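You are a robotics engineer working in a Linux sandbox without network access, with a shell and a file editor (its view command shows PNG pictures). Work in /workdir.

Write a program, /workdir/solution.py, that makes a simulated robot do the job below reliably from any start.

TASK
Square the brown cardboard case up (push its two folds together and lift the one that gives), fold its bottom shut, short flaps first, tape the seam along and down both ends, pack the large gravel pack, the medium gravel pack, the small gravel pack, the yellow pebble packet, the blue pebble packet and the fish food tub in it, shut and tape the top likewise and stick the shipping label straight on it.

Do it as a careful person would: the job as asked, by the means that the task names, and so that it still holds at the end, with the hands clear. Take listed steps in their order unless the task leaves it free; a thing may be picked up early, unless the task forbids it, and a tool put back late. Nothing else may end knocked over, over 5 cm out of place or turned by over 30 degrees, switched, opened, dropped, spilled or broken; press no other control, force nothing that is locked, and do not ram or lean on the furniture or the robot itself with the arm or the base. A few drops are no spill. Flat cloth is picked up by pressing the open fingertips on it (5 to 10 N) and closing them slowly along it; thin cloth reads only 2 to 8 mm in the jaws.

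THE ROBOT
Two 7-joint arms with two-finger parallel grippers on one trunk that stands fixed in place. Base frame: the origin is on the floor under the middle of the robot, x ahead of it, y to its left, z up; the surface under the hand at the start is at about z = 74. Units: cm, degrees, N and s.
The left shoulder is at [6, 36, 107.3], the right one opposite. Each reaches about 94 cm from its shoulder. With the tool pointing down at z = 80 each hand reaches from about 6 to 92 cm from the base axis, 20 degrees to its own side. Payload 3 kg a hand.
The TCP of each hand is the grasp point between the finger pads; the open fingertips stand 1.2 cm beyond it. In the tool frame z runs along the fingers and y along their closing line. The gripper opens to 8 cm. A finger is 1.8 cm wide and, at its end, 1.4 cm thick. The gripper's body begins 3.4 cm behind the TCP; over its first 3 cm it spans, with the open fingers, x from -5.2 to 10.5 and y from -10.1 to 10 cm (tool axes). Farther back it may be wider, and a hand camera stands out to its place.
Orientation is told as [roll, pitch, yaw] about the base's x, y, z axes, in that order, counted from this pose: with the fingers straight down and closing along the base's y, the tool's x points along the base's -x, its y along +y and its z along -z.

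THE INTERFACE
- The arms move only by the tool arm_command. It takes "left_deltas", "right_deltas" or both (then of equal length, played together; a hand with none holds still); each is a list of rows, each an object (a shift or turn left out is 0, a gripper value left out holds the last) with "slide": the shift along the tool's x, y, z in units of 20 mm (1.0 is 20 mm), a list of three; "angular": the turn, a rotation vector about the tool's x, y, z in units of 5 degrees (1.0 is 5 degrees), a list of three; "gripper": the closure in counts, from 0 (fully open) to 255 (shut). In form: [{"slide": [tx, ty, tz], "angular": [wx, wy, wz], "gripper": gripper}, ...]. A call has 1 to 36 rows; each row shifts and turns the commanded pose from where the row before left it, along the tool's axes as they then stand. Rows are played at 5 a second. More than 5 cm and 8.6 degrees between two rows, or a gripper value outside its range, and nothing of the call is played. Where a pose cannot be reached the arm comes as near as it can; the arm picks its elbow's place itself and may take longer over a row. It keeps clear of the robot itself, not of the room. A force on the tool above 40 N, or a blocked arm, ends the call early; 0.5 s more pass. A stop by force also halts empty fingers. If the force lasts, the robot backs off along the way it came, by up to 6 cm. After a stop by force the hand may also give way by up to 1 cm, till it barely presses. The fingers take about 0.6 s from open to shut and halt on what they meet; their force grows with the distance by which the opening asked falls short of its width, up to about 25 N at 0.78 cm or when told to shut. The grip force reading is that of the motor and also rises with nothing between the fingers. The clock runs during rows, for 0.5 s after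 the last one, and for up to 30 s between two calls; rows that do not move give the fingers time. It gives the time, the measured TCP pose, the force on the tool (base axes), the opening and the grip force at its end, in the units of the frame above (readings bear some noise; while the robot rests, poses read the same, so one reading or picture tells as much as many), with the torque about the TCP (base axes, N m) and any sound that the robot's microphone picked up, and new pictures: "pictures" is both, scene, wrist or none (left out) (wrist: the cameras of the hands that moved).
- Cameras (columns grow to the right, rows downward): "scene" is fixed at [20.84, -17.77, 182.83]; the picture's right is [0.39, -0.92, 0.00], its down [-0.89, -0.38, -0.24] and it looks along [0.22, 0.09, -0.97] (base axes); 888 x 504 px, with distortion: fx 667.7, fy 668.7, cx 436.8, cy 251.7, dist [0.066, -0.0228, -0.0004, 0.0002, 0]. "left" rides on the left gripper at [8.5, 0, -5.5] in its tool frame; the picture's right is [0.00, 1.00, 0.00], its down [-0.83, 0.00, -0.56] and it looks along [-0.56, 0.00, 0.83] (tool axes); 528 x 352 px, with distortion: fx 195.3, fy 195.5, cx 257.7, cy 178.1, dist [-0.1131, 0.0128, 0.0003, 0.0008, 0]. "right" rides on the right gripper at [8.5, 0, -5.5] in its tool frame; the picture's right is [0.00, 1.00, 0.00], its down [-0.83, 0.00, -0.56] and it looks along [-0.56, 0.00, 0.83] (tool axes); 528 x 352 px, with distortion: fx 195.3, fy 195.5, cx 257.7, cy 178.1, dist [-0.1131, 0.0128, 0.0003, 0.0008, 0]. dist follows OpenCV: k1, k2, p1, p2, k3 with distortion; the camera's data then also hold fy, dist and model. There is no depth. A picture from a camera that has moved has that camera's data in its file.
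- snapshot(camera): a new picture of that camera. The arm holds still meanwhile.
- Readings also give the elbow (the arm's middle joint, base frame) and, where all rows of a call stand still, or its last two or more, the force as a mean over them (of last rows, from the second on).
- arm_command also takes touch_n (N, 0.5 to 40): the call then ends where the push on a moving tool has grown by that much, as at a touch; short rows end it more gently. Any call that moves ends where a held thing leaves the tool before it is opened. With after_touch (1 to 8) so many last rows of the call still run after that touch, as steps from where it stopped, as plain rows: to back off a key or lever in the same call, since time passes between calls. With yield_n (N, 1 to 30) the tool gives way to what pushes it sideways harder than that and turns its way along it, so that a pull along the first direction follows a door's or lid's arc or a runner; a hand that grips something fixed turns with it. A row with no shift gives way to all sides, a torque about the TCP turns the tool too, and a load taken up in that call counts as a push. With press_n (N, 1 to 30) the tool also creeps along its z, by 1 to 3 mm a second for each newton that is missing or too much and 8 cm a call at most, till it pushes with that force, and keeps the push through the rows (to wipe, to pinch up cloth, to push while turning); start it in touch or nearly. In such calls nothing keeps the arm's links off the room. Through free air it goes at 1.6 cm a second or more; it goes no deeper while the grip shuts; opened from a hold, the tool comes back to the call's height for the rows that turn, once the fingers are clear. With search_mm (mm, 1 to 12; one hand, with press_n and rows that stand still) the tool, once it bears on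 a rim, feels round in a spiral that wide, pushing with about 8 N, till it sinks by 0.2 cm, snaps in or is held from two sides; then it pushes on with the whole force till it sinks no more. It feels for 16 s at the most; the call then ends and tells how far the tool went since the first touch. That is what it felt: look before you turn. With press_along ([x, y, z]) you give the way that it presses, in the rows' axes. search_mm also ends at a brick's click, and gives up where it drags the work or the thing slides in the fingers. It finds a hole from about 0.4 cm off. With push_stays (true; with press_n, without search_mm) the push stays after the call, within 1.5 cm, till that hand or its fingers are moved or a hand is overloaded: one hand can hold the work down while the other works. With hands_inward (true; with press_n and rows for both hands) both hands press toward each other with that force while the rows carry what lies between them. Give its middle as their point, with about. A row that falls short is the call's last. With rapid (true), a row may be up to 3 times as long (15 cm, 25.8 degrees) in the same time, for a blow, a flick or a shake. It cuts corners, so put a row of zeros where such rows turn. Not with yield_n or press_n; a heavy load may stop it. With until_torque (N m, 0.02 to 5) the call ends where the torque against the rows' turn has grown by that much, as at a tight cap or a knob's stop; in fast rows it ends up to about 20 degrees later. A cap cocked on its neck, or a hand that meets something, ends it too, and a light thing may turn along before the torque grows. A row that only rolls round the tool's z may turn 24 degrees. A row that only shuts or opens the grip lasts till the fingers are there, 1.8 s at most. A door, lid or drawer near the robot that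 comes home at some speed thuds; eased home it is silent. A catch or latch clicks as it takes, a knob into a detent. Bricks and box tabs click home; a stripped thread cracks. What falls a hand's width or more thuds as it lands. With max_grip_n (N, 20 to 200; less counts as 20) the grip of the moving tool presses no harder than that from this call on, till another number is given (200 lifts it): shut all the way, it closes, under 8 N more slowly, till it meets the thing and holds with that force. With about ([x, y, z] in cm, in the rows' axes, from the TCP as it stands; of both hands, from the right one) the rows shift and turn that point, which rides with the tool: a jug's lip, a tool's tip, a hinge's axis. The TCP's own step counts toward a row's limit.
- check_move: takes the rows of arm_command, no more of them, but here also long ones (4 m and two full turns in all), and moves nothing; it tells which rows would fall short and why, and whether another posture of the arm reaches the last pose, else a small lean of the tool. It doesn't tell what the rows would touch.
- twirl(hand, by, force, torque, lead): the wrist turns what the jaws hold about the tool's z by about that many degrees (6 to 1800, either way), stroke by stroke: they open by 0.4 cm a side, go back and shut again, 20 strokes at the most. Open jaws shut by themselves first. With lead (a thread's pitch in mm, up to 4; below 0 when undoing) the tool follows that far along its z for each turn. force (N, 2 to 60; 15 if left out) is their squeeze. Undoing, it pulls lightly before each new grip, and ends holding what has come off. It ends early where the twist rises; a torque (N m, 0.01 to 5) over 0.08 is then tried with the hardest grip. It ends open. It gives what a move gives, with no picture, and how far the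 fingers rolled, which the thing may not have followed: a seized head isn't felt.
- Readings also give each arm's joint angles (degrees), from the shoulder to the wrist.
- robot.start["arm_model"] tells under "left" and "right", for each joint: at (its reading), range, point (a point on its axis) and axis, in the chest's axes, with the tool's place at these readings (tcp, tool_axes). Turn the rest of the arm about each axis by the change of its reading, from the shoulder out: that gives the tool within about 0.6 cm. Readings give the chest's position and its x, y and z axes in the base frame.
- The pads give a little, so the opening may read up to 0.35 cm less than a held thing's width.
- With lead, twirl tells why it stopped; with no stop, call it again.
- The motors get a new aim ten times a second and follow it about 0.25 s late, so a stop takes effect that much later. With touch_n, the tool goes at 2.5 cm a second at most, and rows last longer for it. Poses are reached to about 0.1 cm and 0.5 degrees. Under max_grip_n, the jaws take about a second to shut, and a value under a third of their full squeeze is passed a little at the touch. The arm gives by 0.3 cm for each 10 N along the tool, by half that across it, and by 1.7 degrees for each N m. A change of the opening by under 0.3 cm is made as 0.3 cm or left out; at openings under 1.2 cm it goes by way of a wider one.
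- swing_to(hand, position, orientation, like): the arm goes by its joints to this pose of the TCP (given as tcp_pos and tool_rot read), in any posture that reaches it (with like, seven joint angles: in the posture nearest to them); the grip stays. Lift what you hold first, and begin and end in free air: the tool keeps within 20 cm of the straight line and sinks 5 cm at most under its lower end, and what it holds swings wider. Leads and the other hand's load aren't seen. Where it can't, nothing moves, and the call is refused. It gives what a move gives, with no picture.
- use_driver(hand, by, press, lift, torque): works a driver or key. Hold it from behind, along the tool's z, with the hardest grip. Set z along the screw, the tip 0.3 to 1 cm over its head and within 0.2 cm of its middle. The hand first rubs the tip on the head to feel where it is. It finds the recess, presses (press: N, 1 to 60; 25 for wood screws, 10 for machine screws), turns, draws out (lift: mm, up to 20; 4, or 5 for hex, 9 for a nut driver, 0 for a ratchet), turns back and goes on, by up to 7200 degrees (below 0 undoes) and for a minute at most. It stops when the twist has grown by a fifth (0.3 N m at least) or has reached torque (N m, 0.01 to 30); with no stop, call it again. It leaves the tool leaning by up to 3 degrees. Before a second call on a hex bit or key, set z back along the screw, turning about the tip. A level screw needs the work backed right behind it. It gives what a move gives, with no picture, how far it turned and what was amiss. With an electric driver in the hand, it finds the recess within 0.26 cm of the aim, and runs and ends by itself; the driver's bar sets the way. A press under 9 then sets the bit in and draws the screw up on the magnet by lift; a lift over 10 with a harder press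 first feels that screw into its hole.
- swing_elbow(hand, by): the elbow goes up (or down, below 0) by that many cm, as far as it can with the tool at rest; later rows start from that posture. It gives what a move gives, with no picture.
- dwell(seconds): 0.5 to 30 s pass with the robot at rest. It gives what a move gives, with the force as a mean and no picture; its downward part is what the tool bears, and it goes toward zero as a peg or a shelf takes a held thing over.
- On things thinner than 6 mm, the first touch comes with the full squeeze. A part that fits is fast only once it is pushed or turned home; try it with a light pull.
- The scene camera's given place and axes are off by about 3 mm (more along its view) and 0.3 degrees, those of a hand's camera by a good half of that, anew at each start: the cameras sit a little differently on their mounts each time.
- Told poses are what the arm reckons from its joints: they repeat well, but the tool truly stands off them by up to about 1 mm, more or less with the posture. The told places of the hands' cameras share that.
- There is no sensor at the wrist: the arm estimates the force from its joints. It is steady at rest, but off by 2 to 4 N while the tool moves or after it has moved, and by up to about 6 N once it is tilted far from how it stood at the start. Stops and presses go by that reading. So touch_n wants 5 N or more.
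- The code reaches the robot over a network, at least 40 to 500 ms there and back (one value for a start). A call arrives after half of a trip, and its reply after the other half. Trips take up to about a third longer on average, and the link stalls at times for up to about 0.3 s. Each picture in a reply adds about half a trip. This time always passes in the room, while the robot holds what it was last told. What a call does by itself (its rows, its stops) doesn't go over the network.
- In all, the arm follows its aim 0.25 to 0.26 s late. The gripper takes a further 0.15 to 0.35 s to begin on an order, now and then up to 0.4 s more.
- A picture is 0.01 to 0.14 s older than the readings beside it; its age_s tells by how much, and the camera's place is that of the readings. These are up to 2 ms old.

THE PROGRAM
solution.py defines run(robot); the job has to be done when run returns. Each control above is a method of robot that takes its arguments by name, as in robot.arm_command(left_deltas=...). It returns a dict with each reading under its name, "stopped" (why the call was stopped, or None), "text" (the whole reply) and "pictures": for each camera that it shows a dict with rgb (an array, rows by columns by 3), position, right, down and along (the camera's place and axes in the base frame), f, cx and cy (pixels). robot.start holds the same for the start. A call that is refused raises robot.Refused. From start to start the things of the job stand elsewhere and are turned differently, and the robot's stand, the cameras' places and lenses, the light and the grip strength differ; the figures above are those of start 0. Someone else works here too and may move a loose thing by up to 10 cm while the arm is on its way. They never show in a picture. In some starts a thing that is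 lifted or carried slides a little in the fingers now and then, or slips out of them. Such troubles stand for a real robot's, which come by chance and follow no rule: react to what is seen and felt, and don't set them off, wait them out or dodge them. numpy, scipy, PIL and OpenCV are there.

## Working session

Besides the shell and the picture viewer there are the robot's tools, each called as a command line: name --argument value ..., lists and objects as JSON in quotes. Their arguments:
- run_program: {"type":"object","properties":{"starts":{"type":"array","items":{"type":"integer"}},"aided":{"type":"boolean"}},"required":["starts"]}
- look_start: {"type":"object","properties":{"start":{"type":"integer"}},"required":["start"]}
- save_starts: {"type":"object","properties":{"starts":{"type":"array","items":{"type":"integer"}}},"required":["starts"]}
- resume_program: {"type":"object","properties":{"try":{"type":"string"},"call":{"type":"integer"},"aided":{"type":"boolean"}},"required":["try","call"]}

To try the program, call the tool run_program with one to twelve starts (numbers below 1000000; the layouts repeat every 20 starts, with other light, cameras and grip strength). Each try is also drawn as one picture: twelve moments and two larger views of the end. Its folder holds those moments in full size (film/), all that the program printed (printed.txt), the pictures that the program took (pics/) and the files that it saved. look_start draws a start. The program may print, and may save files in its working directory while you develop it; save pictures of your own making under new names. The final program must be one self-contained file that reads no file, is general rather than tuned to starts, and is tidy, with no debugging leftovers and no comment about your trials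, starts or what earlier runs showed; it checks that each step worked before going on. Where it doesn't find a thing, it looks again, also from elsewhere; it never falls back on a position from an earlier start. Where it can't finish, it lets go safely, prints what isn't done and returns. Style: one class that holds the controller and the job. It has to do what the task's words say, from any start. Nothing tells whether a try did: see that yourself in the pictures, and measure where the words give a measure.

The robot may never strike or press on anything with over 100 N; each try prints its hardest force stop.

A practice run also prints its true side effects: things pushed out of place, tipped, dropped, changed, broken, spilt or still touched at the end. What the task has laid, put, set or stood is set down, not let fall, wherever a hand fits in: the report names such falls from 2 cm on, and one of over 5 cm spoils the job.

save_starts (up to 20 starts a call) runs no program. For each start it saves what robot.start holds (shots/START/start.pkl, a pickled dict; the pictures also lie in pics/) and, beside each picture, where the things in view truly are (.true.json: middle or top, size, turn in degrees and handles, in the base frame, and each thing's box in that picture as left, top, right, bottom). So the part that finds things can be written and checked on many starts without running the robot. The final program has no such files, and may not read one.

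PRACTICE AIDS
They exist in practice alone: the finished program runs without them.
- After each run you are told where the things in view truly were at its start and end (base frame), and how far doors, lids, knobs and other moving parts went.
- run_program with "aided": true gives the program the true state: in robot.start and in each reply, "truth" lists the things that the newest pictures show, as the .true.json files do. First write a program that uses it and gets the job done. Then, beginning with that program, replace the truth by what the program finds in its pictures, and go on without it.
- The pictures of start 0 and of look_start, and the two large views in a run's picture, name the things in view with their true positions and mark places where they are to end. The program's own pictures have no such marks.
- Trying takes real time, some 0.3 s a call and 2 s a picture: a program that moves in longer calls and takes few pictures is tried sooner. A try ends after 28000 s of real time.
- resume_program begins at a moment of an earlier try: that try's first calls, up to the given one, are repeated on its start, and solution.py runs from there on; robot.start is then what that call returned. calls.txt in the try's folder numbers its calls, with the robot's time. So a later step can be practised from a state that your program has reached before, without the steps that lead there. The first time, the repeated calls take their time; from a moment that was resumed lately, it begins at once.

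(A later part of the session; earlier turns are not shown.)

run_program --starts '[200,202,204,206,208,210,211,212,213,214,216,217]'

```text
start 200: the program ran to its end; ended at 1070 s after 539 calls; force stops 0; side effects: none; picture: runs/121_start200/film.png
truly, at the start (base frame, cm): brown cardboard case middle [49.0, -20.0, 74.1], turned -90.0 degrees; large gravel pack middle [37.7, 2.0, 76.3], turned -92.0 degrees; brown cardboard case inside top [44.5, -20.0, 82.3], turned -90.0 degrees; medium gravel pack middle [46.0, 2.0, 76.0], turned -89.0 degrees; small gravel pack middle [54.3, 2.0, 75.8], turned -86.0 degrees; yellow pebble packet middle [37.7, 12.7, 75.7], turned -88.0 degrees; blue pebble packet middle [46.0, 12.7, 75.7], turned -93.0 degrees; fish food tub middle [54.3, 12.7, 76.3], turned -90.0 degrees; shipping label middle [66.5, -55.0, 81.5], turned -90.0 degrees; brown cardboard case back top flap middle [58.1, -36.0, 75.0], turned to 0.0 degrees (shut 90.0, open 0.0); brown cardboard case back wall middle [49.0, -36.0, 75.0], turned to 178.0 degrees (shut 90.0, open 0.0); order tray middle [46.0, 6.5, 74.6], turned -90.0 degrees; brown cardboard case back bottom flap middle [40.0, -36.0, 75.0], turned to 0.0 degrees (shut 90.0, open 0.0); cardboard case leaflet middle [79.0, -22.0, 87.3], turned -90.0 degrees; brown cardboard case front top flap middle [58.1, -20.0, 74.1], turned to 0.0 degrees (shut 90.0, open 0.0); teal t-shirt middle [76.1, 22.9, 77.4], its own corners (two of the hem, then the upper outer ends) [[77.3, 19.7, 75.2], [78.0, 22.3, 74.5], [84.8, 28.8, 74.5], [66.2, 20.2, 74.6]], the middle of its top edge [74.5, 27.3, 74.6], 21% lying open
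truly, at the end (base frame, cm): brown cardboard case middle [55.6, -31.7, 79.1], turned -89.0 degrees; shipping label middle [43.8, -31.7, 84.3], turned 0.0 degrees; brown cardboard case right top flap middle [47.4, -40.1, 83.8], turned to 89.9 degrees (shut 90.0, open 0.0); brown cardboard case back top flap middle [43.4, -32.2, 84.1], turned to 90.1 degrees (shut 90.0, open 0.0); brown cardboard case right wall middle [47.6, -44.1, 79.1], turned to 88.4 degrees (shut 90.0, open 0.0); brown cardboard case front top flap middle [51.6, -31.7, 84.1], turned to 89.9 degrees (shut 90.0, open 0.0); brown cardboard case back wall middle [39.3, -32.3, 79.1], turned to 91.6 degrees (shut 90.0, open 0.0); brown cardboard case left top flap middle [47.5, -23.9, 83.8], turned to 89.9 degrees (shut 90.0, open 0.0)
truly, parts that move: brown cardboard case back top flap turns from 90 (shut) to 0 (open) degrees: 0 at the start, -98 to 90.3 on the way, 90.1 at the end; brown cardboard case back wall turns from 90 (shut) to 0 (open) degrees: 178 at the start, 46.9 to 178 on the way, 91.6 at the end; brown cardboard case back bottom flap turns from 90 (shut) to 0 (open) degrees: 0 at the start, 0 to 90.3 on the way, 90 at the end; brown cardboard case front top flap turns from 90 (shut) to 0 (open) degrees: 0 at the start, -100 to 90.4 on the way, 89.9 at the end; brown cardboard case left top flap turns from 90 (shut) to 0 (open) degrees: 0 at the start, -98.4 to 102.4 on the way, 89.9 at the end; brown cardboard case left wall turns from 90 (shut) to 0 (open) degrees: 2 at the start, 2 to 133.1 on the way, 88.4 at the end; brown cardboard case left bottom flap turns from 90 (shut) to 0 (open) degrees: 0 at the start, 0 to 148.8 on the way, 89.7 at the end; brown cardboard case front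 bottom flap turns from 90 (shut) to 0 (open) degrees: 0 at the start, 0 to 90.4 on the way, 90 at the end
Tape: 0.0 cm of the seam are bare, and it runs 6.8 and 5.8 cm down the ends.
Tape: 0.0 cm of the seam are bare, and it runs 7.0 and 7.0 cm down the ends.
Label: it lies 1 degrees off the line of the seam.
The case is packed, taped and labelled.

start 202: the program ran to its end; ended at 1077 s after 519 calls; force stops 0; side effects: none; picture: runs/121_start202/film.png
truly, at the start (base frame, cm): brown cardboard case middle [45.2, -9.9, 74.1], turned -75.0 degrees; large gravel pack middle [57.7, 32.0, 76.3], turned 89.0 degrees; brown cardboard case inside top [40.9, -11.1, 82.3], turned -75.0 degrees; medium gravel pack middle [49.4, 31.9, 76.0], turned 92.0 degrees; small gravel pack middle [41.1, 31.7, 75.8], turned 95.0 degrees; yellow pebble packet middle [58.0, 21.3, 75.7], turned 93.0 degrees; blue pebble packet middle [49.7, 21.2, 75.7], turned 88.0 degrees; fish food tub middle [41.4, 21.0, 76.3], turned 91.0 degrees; shipping label middle [71.5, -45.0, 81.5], turned -90.0 degrees; order tray middle [49.5, 27.4, 74.6], turned 91.0 degrees; brown cardboard case back top flap middle [58.1, -23.0, 75.0], turned to 0.0 degrees (shut 90.0, open 0.0); brown cardboard case back wall middle [49.4, -25.4, 75.0], turned to 178.0 degrees (shut 90.0, open 0.0); brown cardboard case front top flap middle [53.9, -7.6, 74.1], turned to 0.0 degrees (shut 90.0, open 0.0); brown cardboard case back bottom flap middle [40.6, -27.7, 75.0], turned to 0.0 degrees (shut 90.0, open 0.0); brown cardboard case left top flap middle [52.5, -3.8, 74.8], turned to 0.0 degrees (shut 90.0, open 0.0); brown cardboard case left wall middle [44.1, -6.1, 74.8], turned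 to 2.0 degrees (shut 90.0, open 0.0)
truly, at the end (base frame, cm): brown cardboard case middle [60.5, -21.4, 79.1], turned -91.0 degrees; shipping label middle [48.0, -21.1, 84.3], turned 0.0 degrees; brown cardboard case right top flap middle [52.2, -29.5, 83.8], turned to 89.9 degrees (shut 90.0, open 0.0); brown cardboard case right wall middle [52.2, -33.5, 79.1], turned to 89.2 degrees (shut 90.0, open 0.0); brown cardboard case back top flap middle [48.2, -21.4, 84.1], turned to 90.2 degrees (shut 90.0, open 0.0)
truly, parts that move: brown cardboard case back top flap turns from 90 (shut) to 0 (open) degrees: 0 at the start, -98.1 to 90.3 on the way, 90.2 at the end; brown cardboard case back wall turns from 90 (shut) to 0 (open) degrees: 178 at the start, 45.9 to 178 on the way, 90.8 at the end; brown cardboard case front top flap turns from 90 (shut) to 0 (open) degrees: 0 at the start, -96.9 to 90.5 on the way, 89.9 at the end; brown cardboard case back bottom flap turns from 90 (shut) to 0 (open) degrees: 0 at the start, 0 to 90.3 on the way, 90 at the end; brown cardboard case left top flap turns from 90 (shut) to 0 (open) degrees: 0 at the start, -97.4 to 101.2 on the way, 89.9 at the end; brown cardboard case left wall turns from 90 (shut) to 0 (open) degrees: 2 at the start, 2 to 134.1 on the way, 89.2 at the end; brown cardboard case front bottom flap turns from 90 (shut) to 0 (open) degrees: 0 at the start, 0 to 90.4 on the way, 90 at the end; brown cardboard case left bottom flap turns from 90 (shut) to 0 (open) degrees: 0 at the start, 0 to 145.2 on the way, 89.7 at the end
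Tape: 0.0 cm of the seam are bare, and it runs 7.0 and 6.5 cm down the ends.
Tape: 0.0 cm of the seam are bare, and it runs 7.0 and 7.0 cm down the ends.
Label: it lies 1 degrees off the line of the seam.
The case is packed, taped and labelled.

start 204: the program ran to its end; ended at 1028 s after 520 calls; force stops 0; side effects: none; picture: runs/121_start204/film.png
truly, at the start (base frame, cm): brown cardboard case middle [51.3, -9.9, 74.1], turned -77.0 degrees; large gravel pack middle [41.8, 13.5, 76.3], turned -95.0 degrees; brown cardboard case inside top [46.9, -10.9, 82.3], turned -77.0 degrees; medium gravel pack middle [50.0, 13.1, 76.0], turned -92.0 degrees; small gravel pack middle [58.3, 12.7, 75.8], turned -89.0 degrees; yellow pebble packet middle [42.3, 24.2, 75.7], turned -91.0 degrees; blue pebble packet middle [50.6, 23.8, 75.7], turned -96.0 degrees; fish food tub middle [58.9, 23.3, 76.3], turned -93.0 degrees; shipping label middle [72.0, -44.7, 81.5], turned -89.0 degrees; order tray middle [50.3, 17.6, 74.6], turned -93.0 degrees; brown cardboard case back top flap middle [63.6, -23.6, 75.0], turned to 0.0 degrees (shut 90.0, open 0.0); brown cardboard case back wall middle [54.8, -25.5, 75.0], turned to 178.0 degrees (shut 90.0, open 0.0); brown cardboard case front top flap middle [60.1, -8.0, 74.1], turned to 0.0 degrees (shut 90.0, open 0.0); teal t-shirt middle [81.1, 32.9, 77.4], its own corners (two of the hem, then the upper outer ends) [[82.3, 29.7, 75.2], [82.9, 32.3, 74.5], [89.7, 38.8, 74.5], [71.2, 30.2, 74.6]], the middle of its top edge [79.4, 37.3, 74.6], 21% lying open; brown cardboard case back bottom flap middle [46.0, -27.5, 75.0], turned to 0.0 degrees (shut 90.0, open 0.0); brown cardboard case left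 top flap middle [58.9, -4.1, 74.8], turned to 0.0 degrees (shut 90.0, open 0.0)
truly, at the end (base frame, cm): brown cardboard case middle [60.4, -20.8, 79.1], turned -88.0 degrees; shipping label middle [47.9, -21.6, 84.3], turned 3.0 degrees; brown cardboard case right top flap middle [52.5, -29.4, 83.8], turned to 89.9 degrees (shut 90.0, open 0.0); brown cardboard case back top flap middle [48.2, -21.6, 84.1], turned to 90.2 degrees (shut 90.0, open 0.0); brown cardboard case right wall middle [52.7, -33.4, 79.1], turned to 88.7 degrees (shut 90.0, open 0.0); order tray middle [50.3, 17.6, 74.6], turned -93.0 degrees
truly, parts that move: brown cardboard case back top flap turns from 90 (shut) to 0 (open) degrees: 0 at the start, -98.5 to 90.3 on the way, 90.2 at the end; brown cardboard case back wall turns from 90 (shut) to 0 (open) degrees: 178 at the start, 46.1 to 178 on the way, 91.3 at the end; brown cardboard case front top flap turns from 90 (shut) to 0 (open) degrees: 0 at the start, -96.5 to 90 on the way, 89.9 at the end; brown cardboard case back bottom flap turns from 90 (shut) to 0 (open) degrees: 0 at the start, 0 to 90.3 on the way, 90 at the end; brown cardboard case left top flap turns from 90 (shut) to 0 (open) degrees: 0 at the start, -97.6 to 102 on the way, 89.9 at the end; brown cardboard case left wall turns from 90 (shut) to 0 (open) degrees: 2 at the start, 2 to 133.9 on the way, 88.7 at the end; brown cardboard case left bottom flap turns from 90 (shut) to 0 (open) degrees: 0 at the start, 0 to 149 on the way, 89.7 at the end; brown cardboard case front bottom flap turns from 90 (shut) to 0 (open) degrees: 0 at the start, 0 to 90.4 on the way, 90 at the end
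Tape: 0.0 cm of the seam are bare, and it runs 6.5 and 6.2 cm down the ends.
Tape: 0.0 cm of the seam are bare, and it runs 7.0 and 7.0 cm down the ends.
Label: it lies 1 degrees off the line of the seam.
The case is packed, taped and labelled.

start 206: the program ran to its end; ended at 1097 s after 544 calls; force stops 0; side effects: none; picture: runs/121_start206/film.png
truly, at the start (base frame, cm): brown cardboard case middle [64.0, -10.0, 74.1], turned -90.0 degrees; large gravel pack middle [63.3, 14.9, 76.3], turned 2.0 degrees; brown cardboard case inside top [59.5, -10.0, 82.3], turned -90.0 degrees; medium gravel pack middle [62.7, 23.2, 76.0], turned 5.0 degrees; small gravel pack middle [62.0, 31.4, 75.8], turned 8.0 degrees; yellow pebble packet middle [52.6, 14.1, 75.7], turned 6.0 degrees; blue pebble packet middle [52.0, 22.3, 75.7], turned 1.0 degrees; fish food tub middle [51.4, 30.6, 76.3], turned 4.0 degrees; shipping label middle [81.5, -45.0, 81.5], turned -90.0 degrees; order tray middle [58.2, 22.8, 74.6], turned 4.0 degrees; brown cardboard case back bottom flap middle [55.0, -26.0, 75.0], turned to 0.0 degrees (shut 90.0, open 0.0); brown cardboard case right bottom flap middle [55.3, -30.0, 74.4], turned to -0.0 degrees (shut 90.0, open 0.0); brown cardboard case back wall middle [64.0, -26.0, 75.0], turned to 178.0 degrees (shut 90.0, open 0.0); brown cardboard case right wall middle [64.0, -30.0, 74.4], turned to 2.0 degrees (shut 90.0, open 0.0); brown cardboard case front bottom flap middle [55.0, -10.0, 74.1], turned to 0.0 degrees (shut 90.0, open 0.0); brown cardboard case back top flap middle [73.1, -26.0, 75.0], turned to 0.0 degrees (shut 90.0, open 0.0)
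truly, at the end (base frame, cm): brown cardboard case middle [60.7, -20.6, 79.1], turned -91.0 degrees; shipping label middle [48.3, -20.0, 84.3], turned -1.0 degrees; brown cardboard case right top flap middle [52.4, -28.9, 83.8], turned to 89.8 degrees (shut 90.0, open 0.0); brown cardboard case right wall middle [52.4, -32.9, 79.1], turned to 88.0 degrees (shut 90.0, open 0.0); brown cardboard case back top flap middle [48.5, -21.0, 84.1], turned to 90.1 degrees (shut 90.0, open 0.0)
truly, parts that move: brown cardboard case back bottom flap turns from 90 (shut) to 0 (open) degrees: 0 at the start, 0 to 90.3 on the way, 90 at the end; brown cardboard case right bottom flap turns from 90 (shut) to 0 (open) degrees: -0 at the start, -0 to 148.9 on the way, 89.7 at the end; brown cardboard case back wall turns from 90 (shut) to 0 (open) degrees: 178 at the start, 46.1 to 178 on the way, 92 at the end; brown cardboard case right wall turns from 90 (shut) to 0 (open) degrees: 2 at the start, 2 to 133.9 on the way, 88 at the end; brown cardboard case front bottom flap turns from 90 (shut) to 0 (open) degrees: 0 at the start, 0 to 90.4 on the way, 90 at the end; brown cardboard case back top flap turns from 90 (shut) to 0 (open) degrees: 0 at the start, -97.8 to 90.3 on the way, 90.1 at the end; brown cardboard case left bottom flap turns from 90 (shut) to 0 (open) degrees: 0 at the start, 0 to 150.6 on the way, 89.7 at the end; brown cardboard case left wall turns from 90 (shut) to 0 (open) degrees: 2 at the start, 2 to 91.3 on the way, 88 at the end
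Tape: 0.0 cm of the seam are bare, and it runs 7.0 and 6.0 cm down the ends.
Tape: 0.0 cm of the seam are bare, and it runs 7.0 and 7.0 cm down the ends.
Label: it lies 1 degrees off the line of the seam.
The case is packed, taped and labelled.

start 208: the program ran to its end; ended at 1135 s after 520 calls; force stops 0; side effects: none; picture: runs/121_start208/film.png
truly, at the start (base frame, cm): brown cardboard case middle [64.0, -10.0, 74.1], turned -90.0 degrees; large gravel pack middle [51.2, 24.0, 76.3], turned -96.0 degrees; brown cardboard case inside top [59.5, -10.0, 82.3], turned -90.0 degrees; medium gravel pack middle [59.5, 23.5, 76.0], turned -93.0 degrees; small gravel pack middle [67.8, 23.0, 75.8], turned -90.0 degrees; yellow pebble packet middle [51.9, 34.7, 75.7], turned -92.0 degrees; blue pebble packet middle [60.2, 34.2, 75.7], turned -97.0 degrees; fish food tub middle [68.5, 33.7, 76.3], turned -94.0 degrees; shipping label middle [81.5, -45.0, 81.5], turned -90.0 degrees; order tray middle [59.8, 28.0, 74.6], turned -94.0 degrees; brown cardboard case left bottom flap middle [55.3, -6.0, 74.8], turned to 0.0 degrees (shut 90.0, open 0.0); brown cardboard case front bottom flap middle [55.0, -10.0, 74.1], turned to 0.0 degrees (shut 90.0, open 0.0); brown cardboard case back bottom flap middle [55.0, -26.0, 75.0], turned to 0.0 degrees (shut 90.0, open 0.0); brown cardboard case left wall middle [64.0, -6.0, 74.8], turned to 2.0 degrees (shut 90.0, open 0.0); brown cardboard case back wall middle [64.0, -26.0, 75.0], turned to 178.0 degrees (shut 90.0, open 0.0); brown cardboard case left top flap middle [72.7, -6.0, 74.8], turned to 0.0 degrees (shut 90.0, open 0.0)
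truly, at the end (base frame, cm): brown cardboard case middle [61.0, -22.1, 79.1], turned -91.0 degrees; shipping label middle [48.5, -21.4, 84.3], turned -1.0 degrees; brown cardboard case right top flap middle [52.7, -30.2, 83.8], turned to 89.8 degrees (shut 90.0, open 0.0); brown cardboard case right wall middle [52.7, -34.3, 79.1], turned to 89.0 degrees (shut 90.0, open 0.0); brown cardboard case back top flap middle [48.7, -22.2, 84.1], turned to 90.1 degrees (shut 90.0, open 0.0)
truly, parts that move: brown cardboard case left bottom flap turns from 90 (shut) to 0 (open) degrees: 0 at the start, 0 to 146.9 on the way, 89.7 at the end; brown cardboard case front bottom flap turns from 90 (shut) to 0 (open) degrees: 0 at the start, 0 to 90.4 on the way, 90 at the end; brown cardboard case back bottom flap turns from 90 (shut) to 0 (open) degrees: 0 at the start, 0 to 90.3 on the way, 90 at the end; brown cardboard case left wall turns from 90 (shut) to 0 (open) degrees: 2 at the start, 2 to 133 on the way, 89 at the end; brown cardboard case back wall turns from 90 (shut) to 0 (open) degrees: 178 at the start, 47 to 178 on the way, 91 at the end; brown cardboard case left top flap turns from 90 (shut) to 0 (open) degrees: 0 at the start, -97.3 to 102.3 on the way, 89.8 at the end; brown cardboard case front top flap turns from 90 (shut) to 0 (open) degrees: 0 at the start, -93.4 to 90 on the way, 89.9 at the end; brown cardboard case back top flap turns from 90 (shut) to 0 (open) degrees: 0 at the start, -99.9 to 90.3 on the way, 90.1 at the end
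Tape: 0.0 cm of the seam are bare, and it runs 7.0 and 5.8 cm down the ends.
Tape: 0.0 cm of the seam are bare, and it runs 7.0 and 7.0 cm down the ends.
Label: it lies 0 degrees off the line of the seam.
The case is packed, taped and labelled.

start 210: the program ran to its end; ended at 1092 s after 527 calls; force stops 0; side effects: none; picture: runs/121_start210/film.png
truly, at the start (base frame, cm): brown cardboard case middle [49.0, -10.0, 74.1], turned -90.0 degrees; large gravel pack middle [37.7, 12.0, 76.3], turned -92.0 degrees; brown cardboard case inside top [44.5, -10.0, 82.3], turned -90.0 degrees; medium gravel pack middle [46.0, 12.0, 76.0], turned -89.0 degrees; small gravel pack middle [54.3, 12.0, 75.8], turned -86.0 degrees; yellow pebble packet middle [37.7, 22.7, 75.7], turned -88.0 degrees; blue pebble packet middle [46.0, 22.7, 75.7], turned -93.0 degrees; fish food tub middle [54.3, 22.7, 76.3], turned -90.0 degrees; shipping label middle [66.5, -45.0, 81.5], turned -90.0 degrees; order tray middle [46.0, 16.5, 74.6], turned -90.0 degrees; brown cardboard case back top flap middle [58.0, -26.0, 75.0], turned to 0.0 degrees (shut 90.0, open 0.0); label feeder middle [70.0, -45.0, 77.7], turned -90.0 degrees; brown cardboard case back wall middle [49.0, -26.0, 75.0], turned to 178.0 degrees (shut 90.0, open 0.0); teal t-shirt middle [76.2, 32.9, 77.4], its own corners (two of the hem, then the upper outer ends) [[77.3, 29.7, 75.2], [78.0, 32.3, 74.5], [84.8, 38.7, 74.5], [66.2, 30.2, 74.6]], the middle of its top edge [74.5, 37.3, 74.6], 21% lying open; cardboard case leaflet middle [79.0, -12.0, 87.3], turned -90.0 degrees; brown cardboard case left top flap middle [57.7, -6.0, 74.8], turned to 0.0 degrees (shut 90.0, open 0.0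)
truly, at the end (base frame, cm): brown cardboard case middle [55.4, -20.9, 79.1], turned -89.0 degrees; shipping label middle [43.0, -21.2, 84.3], turned 1.0 degrees; brown cardboard case right top flap middle [47.3, -29.3, 83.8], turned to 89.9 degrees (shut 90.0, open 0.0); brown cardboard case right wall middle [47.4, -33.3, 79.1], turned to 88.7 degrees (shut 90.0, open 0.0); brown cardboard case back top flap middle [43.1, -21.4, 84.1], turned to 90.2 degrees (shut 90.0, open 0.0); order tray middle [46.0, 16.5, 74.6], turned -90.0 degrees; blue tape gun middle [49.2, -56.9, 76.9], turned 10.0 degrees
truly, parts that move: brown cardboard case back top flap turns from 90 (shut) to 0 (open) degrees: 0 at the start, -98.4 to 90.3 on the way, 90.2 at the end; brown cardboard case back wall turns from 90 (shut) to 0 (open) degrees: 178 at the start, 46 to 178 on the way, 91.3 at the end; brown cardboard case left top flap turns from 90 (shut) to 0 (open) degrees: 0 at the start, -97.2 to 102.1 on the way, 89.9 at the end; brown cardboard case back bottom flap turns from 90 (shut) to 0 (open) degrees: 0 at the start, 0 to 90.3 on the way, 90 at the end; brown cardboard case front top flap turns from 90 (shut) to 0 (open) degrees: 0 at the start, -99.4 to 89.8 on the way, 89.8 at the end; brown cardboard case left wall turns from 90 (shut) to 0 (open) degrees: 2 at the start, 2 to 134 on the way, 88.7 at the end; brown cardboard case left bottom flap turns from 90 (shut) to 0 (open) degrees: 0 at the start, 0 to 144.7 on the way, 89.7 at the end; brown cardboard case front bottom flap turns from 90 (shut) to 0 (open) degrees: 0 at the start, 0 to 90.4 on the way, 90 at the end
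Tape: 0.0 cm of the seam are bare, and it runs 6.8 and 6.2 cm down the ends.
Tape: 0.0 cm of the seam are bare, and it runs 7.0 and 7.0 cm down the ends.
Label: it lies 0 degrees off the line of the seam.
The case is packed, taped and labelled.

start 211: the program ran to its end; ended at 1149 s after 524 calls; force stops 0; side effects: none; picture: runs/121_start211/film.png
truly, at the start (base frame, cm): brown cardboard case middle [49.0, -10.0, 74.1], turned -90.0 degrees; large gravel pack middle [35.1, 20.7, 76.3], turned -92.0 degrees; brown cardboard case inside top [44.5, -10.0, 82.3], turned -90.0 degrees; medium gravel pack middle [43.4, 20.7, 76.0], turned -89.0 degrees; small gravel pack middle [51.7, 20.7, 75.8], turned -86.0 degrees; yellow pebble packet middle [35.1, 31.4, 75.7], turned -88.0 degrees; blue pebble packet middle [43.4, 31.4, 75.7], turned -93.0 degrees; fish food tub middle [51.7, 31.4, 76.3], turned -90.0 degrees; shipping label middle [66.5, -45.0, 81.5], turned -90.0 degrees; cardboard case leaflet middle [79.0, -12.0, 87.3], turned -90.0 degrees; brown cardboard case back top flap middle [58.1, -26.0, 75.0], turned to 0.0 degrees (shut 90.0, open 0.0); brown cardboard case front top flap middle [58.0, -10.0, 74.1], turned to 0.0 degrees (shut 90.0, open 0.0); brown cardboard case left top flap middle [57.7, -6.0, 74.8], turned to 0.0 degrees (shut 90.0, open 0.0); brown cardboard case back wall middle [49.0, -26.0, 75.0], turned to 178.0 degrees (shut 90.0, open 0.0); order tray middle [43.4, 25.2, 74.6], turned -90.0 degrees; brown cardboard case left wall middle [49.0, -6.0, 74.8], turned to 2.0 degrees (shut 90.0, open 0.0)
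truly, at the end (base frame, cm): brown cardboard case middle [55.8, -21.7, 79.1], turned -89.0 degrees; shipping label middle [43.5, -22.1, 84.3], turned 1.0 degrees; brown cardboard case right top flap middle [47.8, -30.0, 83.8], turned to 89.9 degrees (shut 90.0, open 0.0); brown cardboard case right wall middle [47.9, -34.1, 79.1], turned to 89.2 degrees (shut 90.0, open 0.0); brown cardboard case back top flap middle [43.6, -22.1, 84.1], turned to 90.2 degrees (shut 90.0, open 0.0); order tray middle [43.4, 25.2, 74.6], turned -90.0 degrees; blue tape gun middle [49.4, -56.7, 76.9], turned 10.0 degrees; brown cardboard case front top flap middle [51.8, -21.7, 84.2], turned to 89.6 degrees (shut 90.0, open 0.0)
truly, parts that move: brown cardboard case back top flap turns from 90 (shut) to 0 (open) degrees: 0 at the start, -97.6 to 90.3 on the way, 90.2 at the end; brown cardboard case front top flap turns from 90 (shut) to 0 (open) degrees: 0 at the start, -100 to 90.5 on the way, 89.6 at the end; brown cardboard case left top flap turns from 90 (shut) to 0 (open) degrees: 0 at the start, -96.5 to 101.9 on the way, 89.9 at the end; brown cardboard case back wall turns from 90 (shut) to 0 (open) degrees: 178 at the start, 46 to 178 on the way, 90.8 at the end; brown cardboard case left wall turns from 90 (shut) to 0 (open) degrees: 2 at the start, 2 to 134 on the way, 89.2 at the end; brown cardboard case left bottom flap turns from 90 (shut) to 0 (open) degrees: 0 at the start, 0 to 148.1 on the way, 89.7 at the end; brown cardboard case front bottom flap turns from 90 (shut) to 0 (open) degrees: 0 at the start, 0 to 90.4 on the way, 90 at the end; brown cardboard case back bottom flap turns from 90 (shut) to 0 (open) degrees: 0 at the start, 0 to 90.3 on the way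, 90 at the end
Tape: 0.0 cm of the seam are bare, and it runs 6.5 and 5.8 cm down the ends.
Tape: 0.0 cm of the seam are bare, and it runs 7.0 and 7.0 cm down the ends.
Label: it lies 1 degrees off the line of the seam.
The case is packed, taped and labelled.

start 212: the program ran to its end; ended at 1328 s after 577 calls; force stops 0; side effects: none; picture: runs/121_start212/film.png
truly, at the start (base frame, cm): brown cardboard case middle [41.2, -6.6, 74.1], turned -101.0 degrees; large gravel pack middle [31.0, 15.0, 76.3], turned -92.0 degrees; brown cardboard case inside top [36.8, -5.7, 82.3], turned -101.0 degrees; medium gravel pack middle [39.3, 14.9, 76.0], turned -89.0 degrees; small gravel pack middle [47.6, 14.8, 75.8], turned -86.0 degrees; blue pebble packet middle [39.4, 25.6, 75.7], turned -93.0 degrees; fish food tub middle [47.7, 25.5, 76.3], turned -90.0 degrees; shipping label middle [63.4, -44.9, 81.5], turned -89.0 degrees; cardboard case leaflet middle [79.0, -8.6, 87.3], turned -86.0 degrees; teal t-shirt middle [71.2, 32.9, 77.4], its own corners (two of the hem, then the upper outer ends) [[72.3, 29.7, 75.2], [73.0, 32.3, 74.5], [79.8, 38.7, 74.5], [61.2, 30.2, 74.6]], the middle of its top edge [69.5, 37.3, 74.6], 21% lying open; brown cardboard case front top flap middle [50.1, -8.3, 74.1], turned to 0.0 degrees (shut 90.0, open 0.0); brown cardboard case back top flap middle [46.9, -24.0, 75.0], turned to 0.0 degrees (shut 90.0, open 0.0); pink washing tub middle [71.0, 32.8, 77.5], turned 0.0 degrees; brown cardboard case left top flap middle [50.5, -4.3, 74.8], turned to 0.0 degrees (shut 90.0, open 0.0); order tray middle [39.4, 19.4, 74.6], turned -90.0 degrees; brown cardboard case right top flap middle [45.8,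 -27.9, 74.4], turned to -0.0 degrees (shut 90.0, open 0.0)
truly, at the end (base frame, cm): brown cardboard case middle [53.6, -21.5, 79.1], turned -91.0 degrees; shipping label middle [40.9, -21.9, 84.3], turned 0.0 degrees; brown cardboard case right top flap middle [45.3, -29.6, 83.8], turned to 89.9 degrees (shut 90.0, open 0.0); brown cardboard case right wall middle [45.3, -33.7, 79.1], turned to 89.0 degrees (shut 90.0, open 0.0); brown cardboard case back top flap middle [41.3, -21.6, 84.1], turned to 90.2 degrees (shut 90.0, open 0.0); order tray middle [39.4, 19.4, 74.6], turned -90.0 degrees; blue tape gun middle [45.7, -61.0, 76.9], turned 7.0 degrees; brown cardboard case front top flap middle [49.5, -21.4, 84.1], turned to 89.9 degrees (shut 90.0, open 0.0)
truly, parts that move: brown cardboard case front top flap turns from 90 (shut) to 0 (open) degrees: 0 at the start, -99.9 to 90 on the way, 89.9 at the end; brown cardboard case back top flap turns from 90 (shut) to 0 (open) degrees: 0 at the start, -99.4 to 90.3 on the way, 90.2 at the end; brown cardboard case left top flap turns from 90 (shut) to 0 (open) degrees: 0 at the start, -98.2 to 102.6 on the way, 89.9 at the end; brown cardboard case right top flap turns from 90 (shut) to 0 (open) degrees: -0 at the start, -98.2 to 102.7 on the way, 89.9 at the end; brown cardboard case back wall turns from 90 (shut) to 0 (open) degrees: 178 at the start, 46.7 to 178 on the way, 91 at the end; brown cardboard case left wall turns from 90 (shut) to 0 (open) degrees: 2 at the start, 2 to 90.2 on the way, 89 at the end; brown cardboard case left bottom flap turns from 90 (shut) to 0 (open) degrees: 0 at the start, 0 to 148.7 on the way, 89.7 at the end; brown cardboard case front bottom flap turns from 90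 (shut) to 0 (open) degrees: 0 at the start, 0 to 90.4 on the way, 90 at the end
Trying again, as stopped in row 11 (right hand): the held thing left the tool.
Tape: 0.0 cm of the seam are bare, and it runs 7.0 and 6.5 cm down the ends.
Tape: 0.0 cm of the seam are bare, and it runs 7.0 and 7.0 cm down the ends.
Label: it lies 1 degrees off the line of the seam.
The case is packed, taped and labelled.

start 213: the program ran to its end; ended at 1137 s after 539 calls; force stops 0; side effects: none; picture: runs/121_start213/film.png
truly, at the start (base frame, cm): brown cardboard case middle [54.9, -7.4, 74.1], turned -92.0 degrees; large gravel pack middle [40.7, 14.9, 76.3], turned -96.0 degrees; brown cardboard case inside top [50.5, -7.2, 82.3], turned -92.0 degrees; medium gravel pack middle [49.0, 14.4, 76.0], turned -93.0 degrees; small gravel pack middle [57.3, 13.9, 75.8], turned -90.0 degrees; yellow pebble packet middle [41.4, 25.6, 75.7], turned -92.0 degrees; blue pebble packet middle [49.7, 25.1, 75.7], turned -97.0 degrees; fish food tub middle [57.9, 24.6, 76.3], turned -94.0 degrees; shipping label middle [74.5, -44.9, 81.5], turned -89.0 degrees; brown cardboard case back top flap middle [63.4, -23.6, 75.0], turned to 0.0 degrees (shut 90.0, open 0.0); brown cardboard case back wall middle [54.4, -23.3, 75.0], turned to 178.0 degrees (shut 90.0, open 0.0); brown cardboard case front top flap middle [64.0, -7.7, 74.1], turned to 0.0 degrees (shut 90.0, open 0.0); brown cardboard case left top flap middle [63.8, -3.6, 74.8], turned to 0.0 degrees (shut 90.0, open 0.0); brown cardboard case back bottom flap middle [45.3, -23.0, 75.0], turned to 0.0 degrees (shut 90.0, open 0.0); brown cardboard case left wall middle [55.1, -3.4, 74.8], turned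 to 2.0 degrees (shut 90.0, open 0.0); teal t-shirt middle [81.1, 32.9, 77.4], its own corners (two of the hem, then the upper outer ends) [[82.3, 29.7, 75.2], [82.9, 32.3, 74.5], [89.7, 38.8, 74.5], [71.2, 30.2, 74.6]], the middle of its top edge [79.4, 37.3, 74.6], 21% lying open
truly, at the end (base frame, cm): brown cardboard case middle [60.6, -21.5, 79.1], turned -91.0 degrees; shipping label middle [48.4, -21.5, 84.3], turned -1.0 degrees; brown cardboard case right top flap middle [52.2, -29.7, 83.8], turned to 89.9 degrees (shut 90.0, open 0.0); brown cardboard case right wall middle [52.3, -33.8, 79.1], turned to 88.3 degrees (shut 90.0, open 0.0); brown cardboard case back top flap middle [48.3, -21.8, 84.1], turned to 90.2 degrees (shut 90.0, open 0.0); order tray middle [49.3, 18.9, 74.6], turned -94.0 degrees
truly, parts that move: brown cardboard case back top flap turns from 90 (shut) to 0 (open) degrees: 0 at the start, -99 to 90.3 on the way, 90.2 at the end; brown cardboard case back wall turns from 90 (shut) to 0 (open) degrees: 178 at the start, 46.2 to 178 on the way, 91.7 at the end; brown cardboard case front top flap turns from 90 (shut) to 0 (open) degrees: 0 at the start, -98.6 to 90.4 on the way, 89.9 at the end; brown cardboard case left top flap turns from 90 (shut) to 0 (open) degrees: 0 at the start, -97.9 to 100.5 on the way, 89.9 at the end; brown cardboard case back bottom flap turns from 90 (shut) to 0 (open) degrees: 0 at the start, 0 to 90.3 on the way, 90 at the end; brown cardboard case left wall turns from 90 (shut) to 0 (open) degrees: 2 at the start, 2 to 133.8 on the way, 88.3 at the end; brown cardboard case front bottom flap turns from 90 (shut) to 0 (open) degrees: 0 at the start, 0 to 90.4 on the way, 90 at the end; brown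 cardboard case left bottom flap turns from 90 (shut) to 0 (open) degrees: 0 at the start, 0 to 147.4 on the way, 89.7 at the end
Tape: 0.0 cm of the seam are bare, and it runs 7.0 and 6.2 cm down the ends.
Tape: 0.0 cm of the seam are bare, and it runs 7.0 and 7.0 cm down the ends.
Label: it lies 0 degrees off the line of the seam.
The case is packed, taped and labelled.

start 214: the program ran to its end; ended at 1289 s after 562 calls; force stops 2, the hardest at 43 N; side effects: none; picture: runs/121_start214/film.png
truly, at the start (base frame, cm): brown cardboard case middle [42.0, -8.1, 74.1], turned -83.0 degrees; large gravel pack middle [31.4, 13.4, 76.3], turned -93.0 degrees; brown cardboard case inside top [37.6, -8.6, 82.3], turned -83.0 degrees; medium gravel pack middle [39.7, 13.2, 76.0], turned -90.0 degrees; small gravel pack middle [48.0, 13.1, 75.8], turned -87.0 degrees; yellow pebble packet middle [31.6, 24.1, 75.7], turned -89.0 degrees; blue pebble packet middle [39.9, 23.9, 75.7], turned -94.0 degrees; fish food tub middle [48.2, 23.8, 76.3], turned -91.0 degrees; shipping label middle [64.8, -44.0, 81.5], turned -91.0 degrees; order tray middle [39.8, 17.7, 74.6], turned -91.0 degrees; brown cardboard case back top flap middle [52.9, -22.9, 75.0], turned to 0.0 degrees (shut 90.0, open 0.0); brown cardboard case back wall middle [43.9, -24.0, 75.0], turned to 178.0 degrees (shut 90.0, open 0.0); teal t-shirt middle [71.1, 32.9, 77.4], its own corners (two of the hem, then the upper outer ends) [[72.3, 29.7, 75.2], [72.9, 32.3, 74.5], [79.7, 38.8, 74.5], [61.2, 30.2, 74.6]], the middle of its top edge [69.4, 37.3, 74.6], 21% lying open; pink washing tub middle [71.0, 32.8, 77.5], turned 0.0 degrees; brown cardboard case back bottom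 flap middle [34.9, -25.0, 75.0], turned to 0.0 degrees (shut 90.0, open 0.0); cardboard case leaflet middle [76.3, -12.1, 87.3], turned -91.0 degrees
truly, at the end (base frame, cm): brown cardboard case middle [53.3, -21.4, 79.1], turned -89.0 degrees; shipping label middle [40.7, -20.9, 84.3], turned 1.0 degrees; brown cardboard case right top flap middle [45.2, -29.8, 83.8], turned to 89.9 degrees (shut 90.0, open 0.0); brown cardboard case right wall middle [45.3, -33.8, 79.1], turned to 89.3 degrees (shut 90.0, open 0.0); brown cardboard case back top flap middle [41.0, -21.8, 84.1], turned to 90.2 degrees (shut 90.0, open 0.0); order tray middle [39.8, 17.7, 74.6], turned -91.0 degrees; blue tape gun middle [44.3, -58.9, 76.9], turned 10.0 degrees; brown cardboard case front top flap middle [49.2, -21.5, 84.1], turned to 90.1 degrees (shut 90.0, open 0.0)
truly, parts that move: brown cardboard case back top flap turns from 90 (shut) to 0 (open) degrees: 0 at the start, -101.1 to 90.3 on the way, 90.2 at the end; brown cardboard case back wall turns from 90 (shut) to 0 (open) degrees: 178 at the start, 45.9 to 178 on the way, 90.7 at the end; brown cardboard case back bottom flap turns from 90 (shut) to 0 (open) degrees: 0 at the start, -0.1 to 90.4 on the way, 90 at the end; brown cardboard case front top flap turns from 90 (shut) to 0 (open) degrees: 0 at the start, -98.4 to 90.3 on the way, 90.1 at the end; brown cardboard case left top flap turns from 90 (shut) to 0 (open) degrees: 0 at the start, -97.9 to 101.5 on the way, 89.9 at the end; brown cardboard case left wall turns from 90 (shut) to 0 (open) degrees: 2 at the start, 2 to 134.1 on the way, 89.3 at the end; brown cardboard case left bottom flap turns from 90 (shut) to 0 (open) degrees: 0 at the start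, -0.9 to 145.9 on the way, 89.7 at the end; brown cardboard case front bottom flap turns from 90 (shut) to 0 (open) degrees: 0 at the start, 0 to 90.5 on the way, 90 at the end
Trying again, as stopped in row 5 (left hand): the force on the tool passed its limit at 42 N (the readings are from after the stop).
Tape: 0.0 cm of the seam are bare, and it runs 7.0 and 6.0 cm down the ends.
Tape: 0.0 cm of the seam are bare, and it runs 7.0 and 7.0 cm down the ends.
Label: it lies 0 degrees off the line of the seam.
The case is packed, taped and labelled.

start 216: the program ran to its end; ended at 1067 s after 519 calls; force stops 0; side effects: none; picture: runs/121_start216/film.png
truly, at the start (base frame, cm): brown cardboard case middle [49.0, -11.5, 74.1], turned -78.0 degrees; large gravel pack middle [42.7, 14.0, 76.3], turned -91.0 degrees; brown cardboard case inside top [44.6, -12.4, 82.3], turned -78.0 degrees; medium gravel pack middle [51.0, 14.1, 76.0], turned -88.0 degrees; small gravel pack middle [59.3, 14.2, 75.8], turned -85.0 degrees; yellow pebble packet middle [42.6, 24.7, 75.7], turned -87.0 degrees; blue pebble packet middle [50.9, 24.8, 75.7], turned -92.0 degrees; fish food tub middle [59.2, 24.9, 76.3], turned -89.0 degrees; shipping label middle [71.5, -45.0, 81.5], turned -90.0 degrees; brown cardboard case back top flap middle [61.1, -25.3, 75.0], turned to 0.0 degrees (shut 90.0, open 0.0); brown cardboard case back wall middle [52.3, -27.2, 75.0], turned to 178.0 degrees (shut 90.0, open 0.0); order tray middle [50.9, 18.6, 74.6], turned -89.0 degrees; brown cardboard case back bottom flap middle [43.4, -29.0, 75.0], turned to 0.0 degrees (shut 90.0, open 0.0); brown cardboard case front top flap middle [57.8, -9.6, 74.1],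 turned to 0.0 degrees (shut 90.0, open 0.0); label feeder middle [75.0, -45.0, 77.7], turned -90.0 degrees; brown cardboard case left top flap middle [56.7, -5.8, 74.8], turned to 0.0 degrees (shut 90.0, open 0.0)
truly, at the end (base frame, cm): brown cardboard case middle [60.9, -21.7, 79.1], turned -89.0 degrees; shipping label middle [48.5, -21.4, 84.3], turned 2.0 degrees; brown cardboard case right top flap middle [52.8, -30.1, 83.8], turned to 89.8 degrees (shut 90.0, open 0.0); brown cardboard case back top flap middle [48.6, -22.2, 84.1], turned to 90.1 degrees (shut 90.0, open 0.0); brown cardboard case right wall middle [52.9, -34.1, 79.1], turned to 89.0 degrees (shut 90.0, open 0.0)
truly, parts that move: brown cardboard case back top flap turns from 90 (shut) to 0 (open) degrees: 0 at the start, -98.3 to 90.2 on the way, 90.1 at the end; brown cardboard case back wall turns from 90 (shut) to 0 (open) degrees: 178 at the start, 46.4 to 178 on the way, 91 at the end; brown cardboard case back bottom flap turns from 90 (shut) to 0 (open) degrees: 0 at the start, 0 to 90.3 on the way, 90 at the end; brown cardboard case front top flap turns from 90 (shut) to 0 (open) degrees: 0 at the start, -96.9 to 90.5 on the way, 89.9 at the end; brown cardboard case left top flap turns from 90 (shut) to 0 (open) degrees: 0 at the start, -97 to 101 on the way, 89.8 at the end; brown cardboard case left wall turns from 90 (shut) to 0 (open) degrees: 2 at the start, 2 to 133.6 on the way, 89 at the end; brown cardboard case left bottom flap turns from 90 (shut) to 0 (open) degrees: 0 at the start, 0 to 152.3 on the way, 89.7 at the end; brown cardboard case front bottom flap turns from 90 (shut) to 0 (open) degrees: 0 at the start, 0 to 90.5 on the way, 90 at the end
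Tape: 0.0 cm of the seam are bare, and it runs 6.5 and 6.2 cm down the ends.
Tape: 0.0 cm of the seam are bare, and it runs 7.0 and 7.0 cm down the ends.
Label: it lies 1 degrees off the line of the seam.
The case is packed, taped and labelled.

start 217: the program ran to its end; ended at 1097 s after 540 calls; force stops 0; side effects: none; picture: runs/121_start217/film.png
truly, at the start (base frame, cm): brown cardboard case middle [44.0, -10.0, 74.1], turned -90.0 degrees; large gravel pack middle [32.7, 12.0, 76.3], turned -92.0 degrees; brown cardboard case inside top [39.5, -10.0, 82.3], turned -90.0 degrees; medium gravel pack middle [41.0, 12.0, 76.0], turned -89.0 degrees; small gravel pack middle [49.3, 12.0, 75.8], turned -86.0 degrees; yellow pebble packet middle [32.7, 22.7, 75.7], turned -88.0 degrees; blue pebble packet middle [41.0, 22.7, 75.7], turned -93.0 degrees; fish food tub middle [49.3, 22.7, 76.3], turned -90.0 degrees; shipping label middle [61.5, -45.0, 81.5], turned -90.0 degrees; brown cardboard case back top flap middle [53.1, -26.0, 75.0], turned to 0.0 degrees (shut 90.0, open 0.0); cardboard case leaflet middle [74.0, -12.0, 87.3], turned -90.0 degrees; brown cardboard case front top flap middle [53.0, -10.0, 74.1], turned to 0.0 degrees (shut 90.0, open 0.0); brown cardboard case right top flap middle [52.7, -30.0, 74.4], turned to -0.0 degrees (shut 90.0, open 0.0); brown cardboard case back wall middle [44.0, -26.0, 75.0], turned to 178.0 degrees (shut 90.0, open 0.0); brown cardboard case left top flap middle [52.7, -6.0, 74.8], turned to 0.0 degrees (shut 90.0, open 0.0); brown cardboard case right wall middle [44.0, -30.0, 74.4], turned to 2.0 degrees (shut 90.0, open 0.0)
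truly, at the end (base frame, cm): brown cardboard case middle [53.9, -21.1, 79.1], turned -90.0 degrees; shipping label middle [41.5, -21.4, 84.3], turned 0.0 degrees; brown cardboard case right top flap middle [45.7, -29.4, 83.8], turned to 89.9 degrees (shut 90.0, open 0.0); brown cardboard case right wall middle [45.8, -33.5, 79.1], turned to 88.7 degrees (shut 90.0, open 0.0); blue tape gun middle [44.3, -57.0, 76.9], turned 10.0 degrees; brown cardboard case back top flap middle [41.6, -21.5, 84.1], turned to 90.2 degrees (shut 90.0, open 0.0); order tray middle [41.0, 16.5, 74.6], turned -90.0 degrees; brown cardboard case front top flap middle [49.9, -21.1, 84.1], turned to 90.0 degrees (shut 90.0, open 0.0)
truly, parts that move: brown cardboard case back top flap turns from 90 (shut) to 0 (open) degrees: 0 at the start, -97.8 to 90.3 on the way, 90.2 at the end; brown cardboard case front top flap turns from 90 (shut) to 0 (open) degrees: 0 at the start, -96.5 to 90.5 on the way, 90 at the end; brown cardboard case right top flap turns from 90 (shut) to 0 (open) degrees: -0 at the start, -97.9 to 101.6 on the way, 89.9 at the end; brown cardboard case back wall turns from 90 (shut) to 0 (open) degrees: 178 at the start, 46.6 to 178 on the way, 91.3 at the end; brown cardboard case left top flap turns from 90 (shut) to 0 (open) degrees: 0 at the start, -98.3 to 102.5 on the way, 89.9 at the end; brown cardboard case right wall turns from 90 (shut) to 0 (open) degrees: 2 at the start, 2 to 133.4 on the way, 88.7 at the end; brown cardboard case left wall turns from 90 (shut) to 0 (open) degrees: 2 at the start, 2 to 90.8 on the way, 88.7 at the end; brown cardboard case left bottom flap turns from 90 (shut) to 0 (open) degrees: 0 at the start, 0 to 148.9 on the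 way, 89.7 at the end
Tape: 0.0 cm of the seam are bare, and it runs 7.0 and 6.5 cm down the ends.
Tape: 0.0 cm of the seam are bare, and it runs 7.0 and 7.0 cm down the ends.
Label: it lies 0 degrees off the line of the seam.
The case is packed, taped and labelled.
```

```bash
cd /workdir; cat chk.py; ./chk.py 12 0 6; cp tmp/a.png tmp/a1.png; ./chk.py 12 6 12; cp tmp/a.png tmp/a2.png; grep -n -i "limit\|stop" runs/121_start214/calls.txt | cut -c1-260 | head -20; head -3 runs/121_start214/calls.txt | cut -c1-300
```

```text
#!/usr/bin/env python3
import sys,glob,re,cv2,numpy as np,json
n=int(sys.argv[1]); runs=sorted(glob.glob('/workdir/runs/*'))[-n:]
if len(sys.argv)>2: runs=runs[int(sys.argv[2]):int(sys.argv[3])]
rows=[]
for r in runs:
    P=sorted(glob.glob(r+'/pics/*.png')); P=[p for p in P if not p.split('/')[-1].startswith('000')]
    pairs=[(a,b) for a,b in zip(P,P[1:]) if 'left' in a[-9:] and 'right' in b[-10:] and int(re.findall(r'(\d+)_right',b)[0])-int(re.findall(r'(\d+)_left',a)[0])==1]
    def crop(f,side):
        im=cv2.imread(f); x=20 if side==0 else 258
        return im[10:250,x:x+250]
    pk=int(sys.argv[4]) if len(sys.argv)>4 else -3
    t=[crop(pairs[6][0],0),crop(pairs[6][1],1),crop(pairs[pk][0],0),crop(pairs[pk][1],1),crop(pairs[-1][0],0),crop(pairs[-1][1],1)]
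    row=np.hstack(t); cv2.putText(row,r.split('start')[1],(3,18),0,0.6,(0,0,255),2); rows.append(row)
cv2.imwrite('/workdir/tmp/a.png',np.vstack(rows))
1 1.7 s arm_command
2 3.4 s swing_to
3 4.5 s arm_command
```

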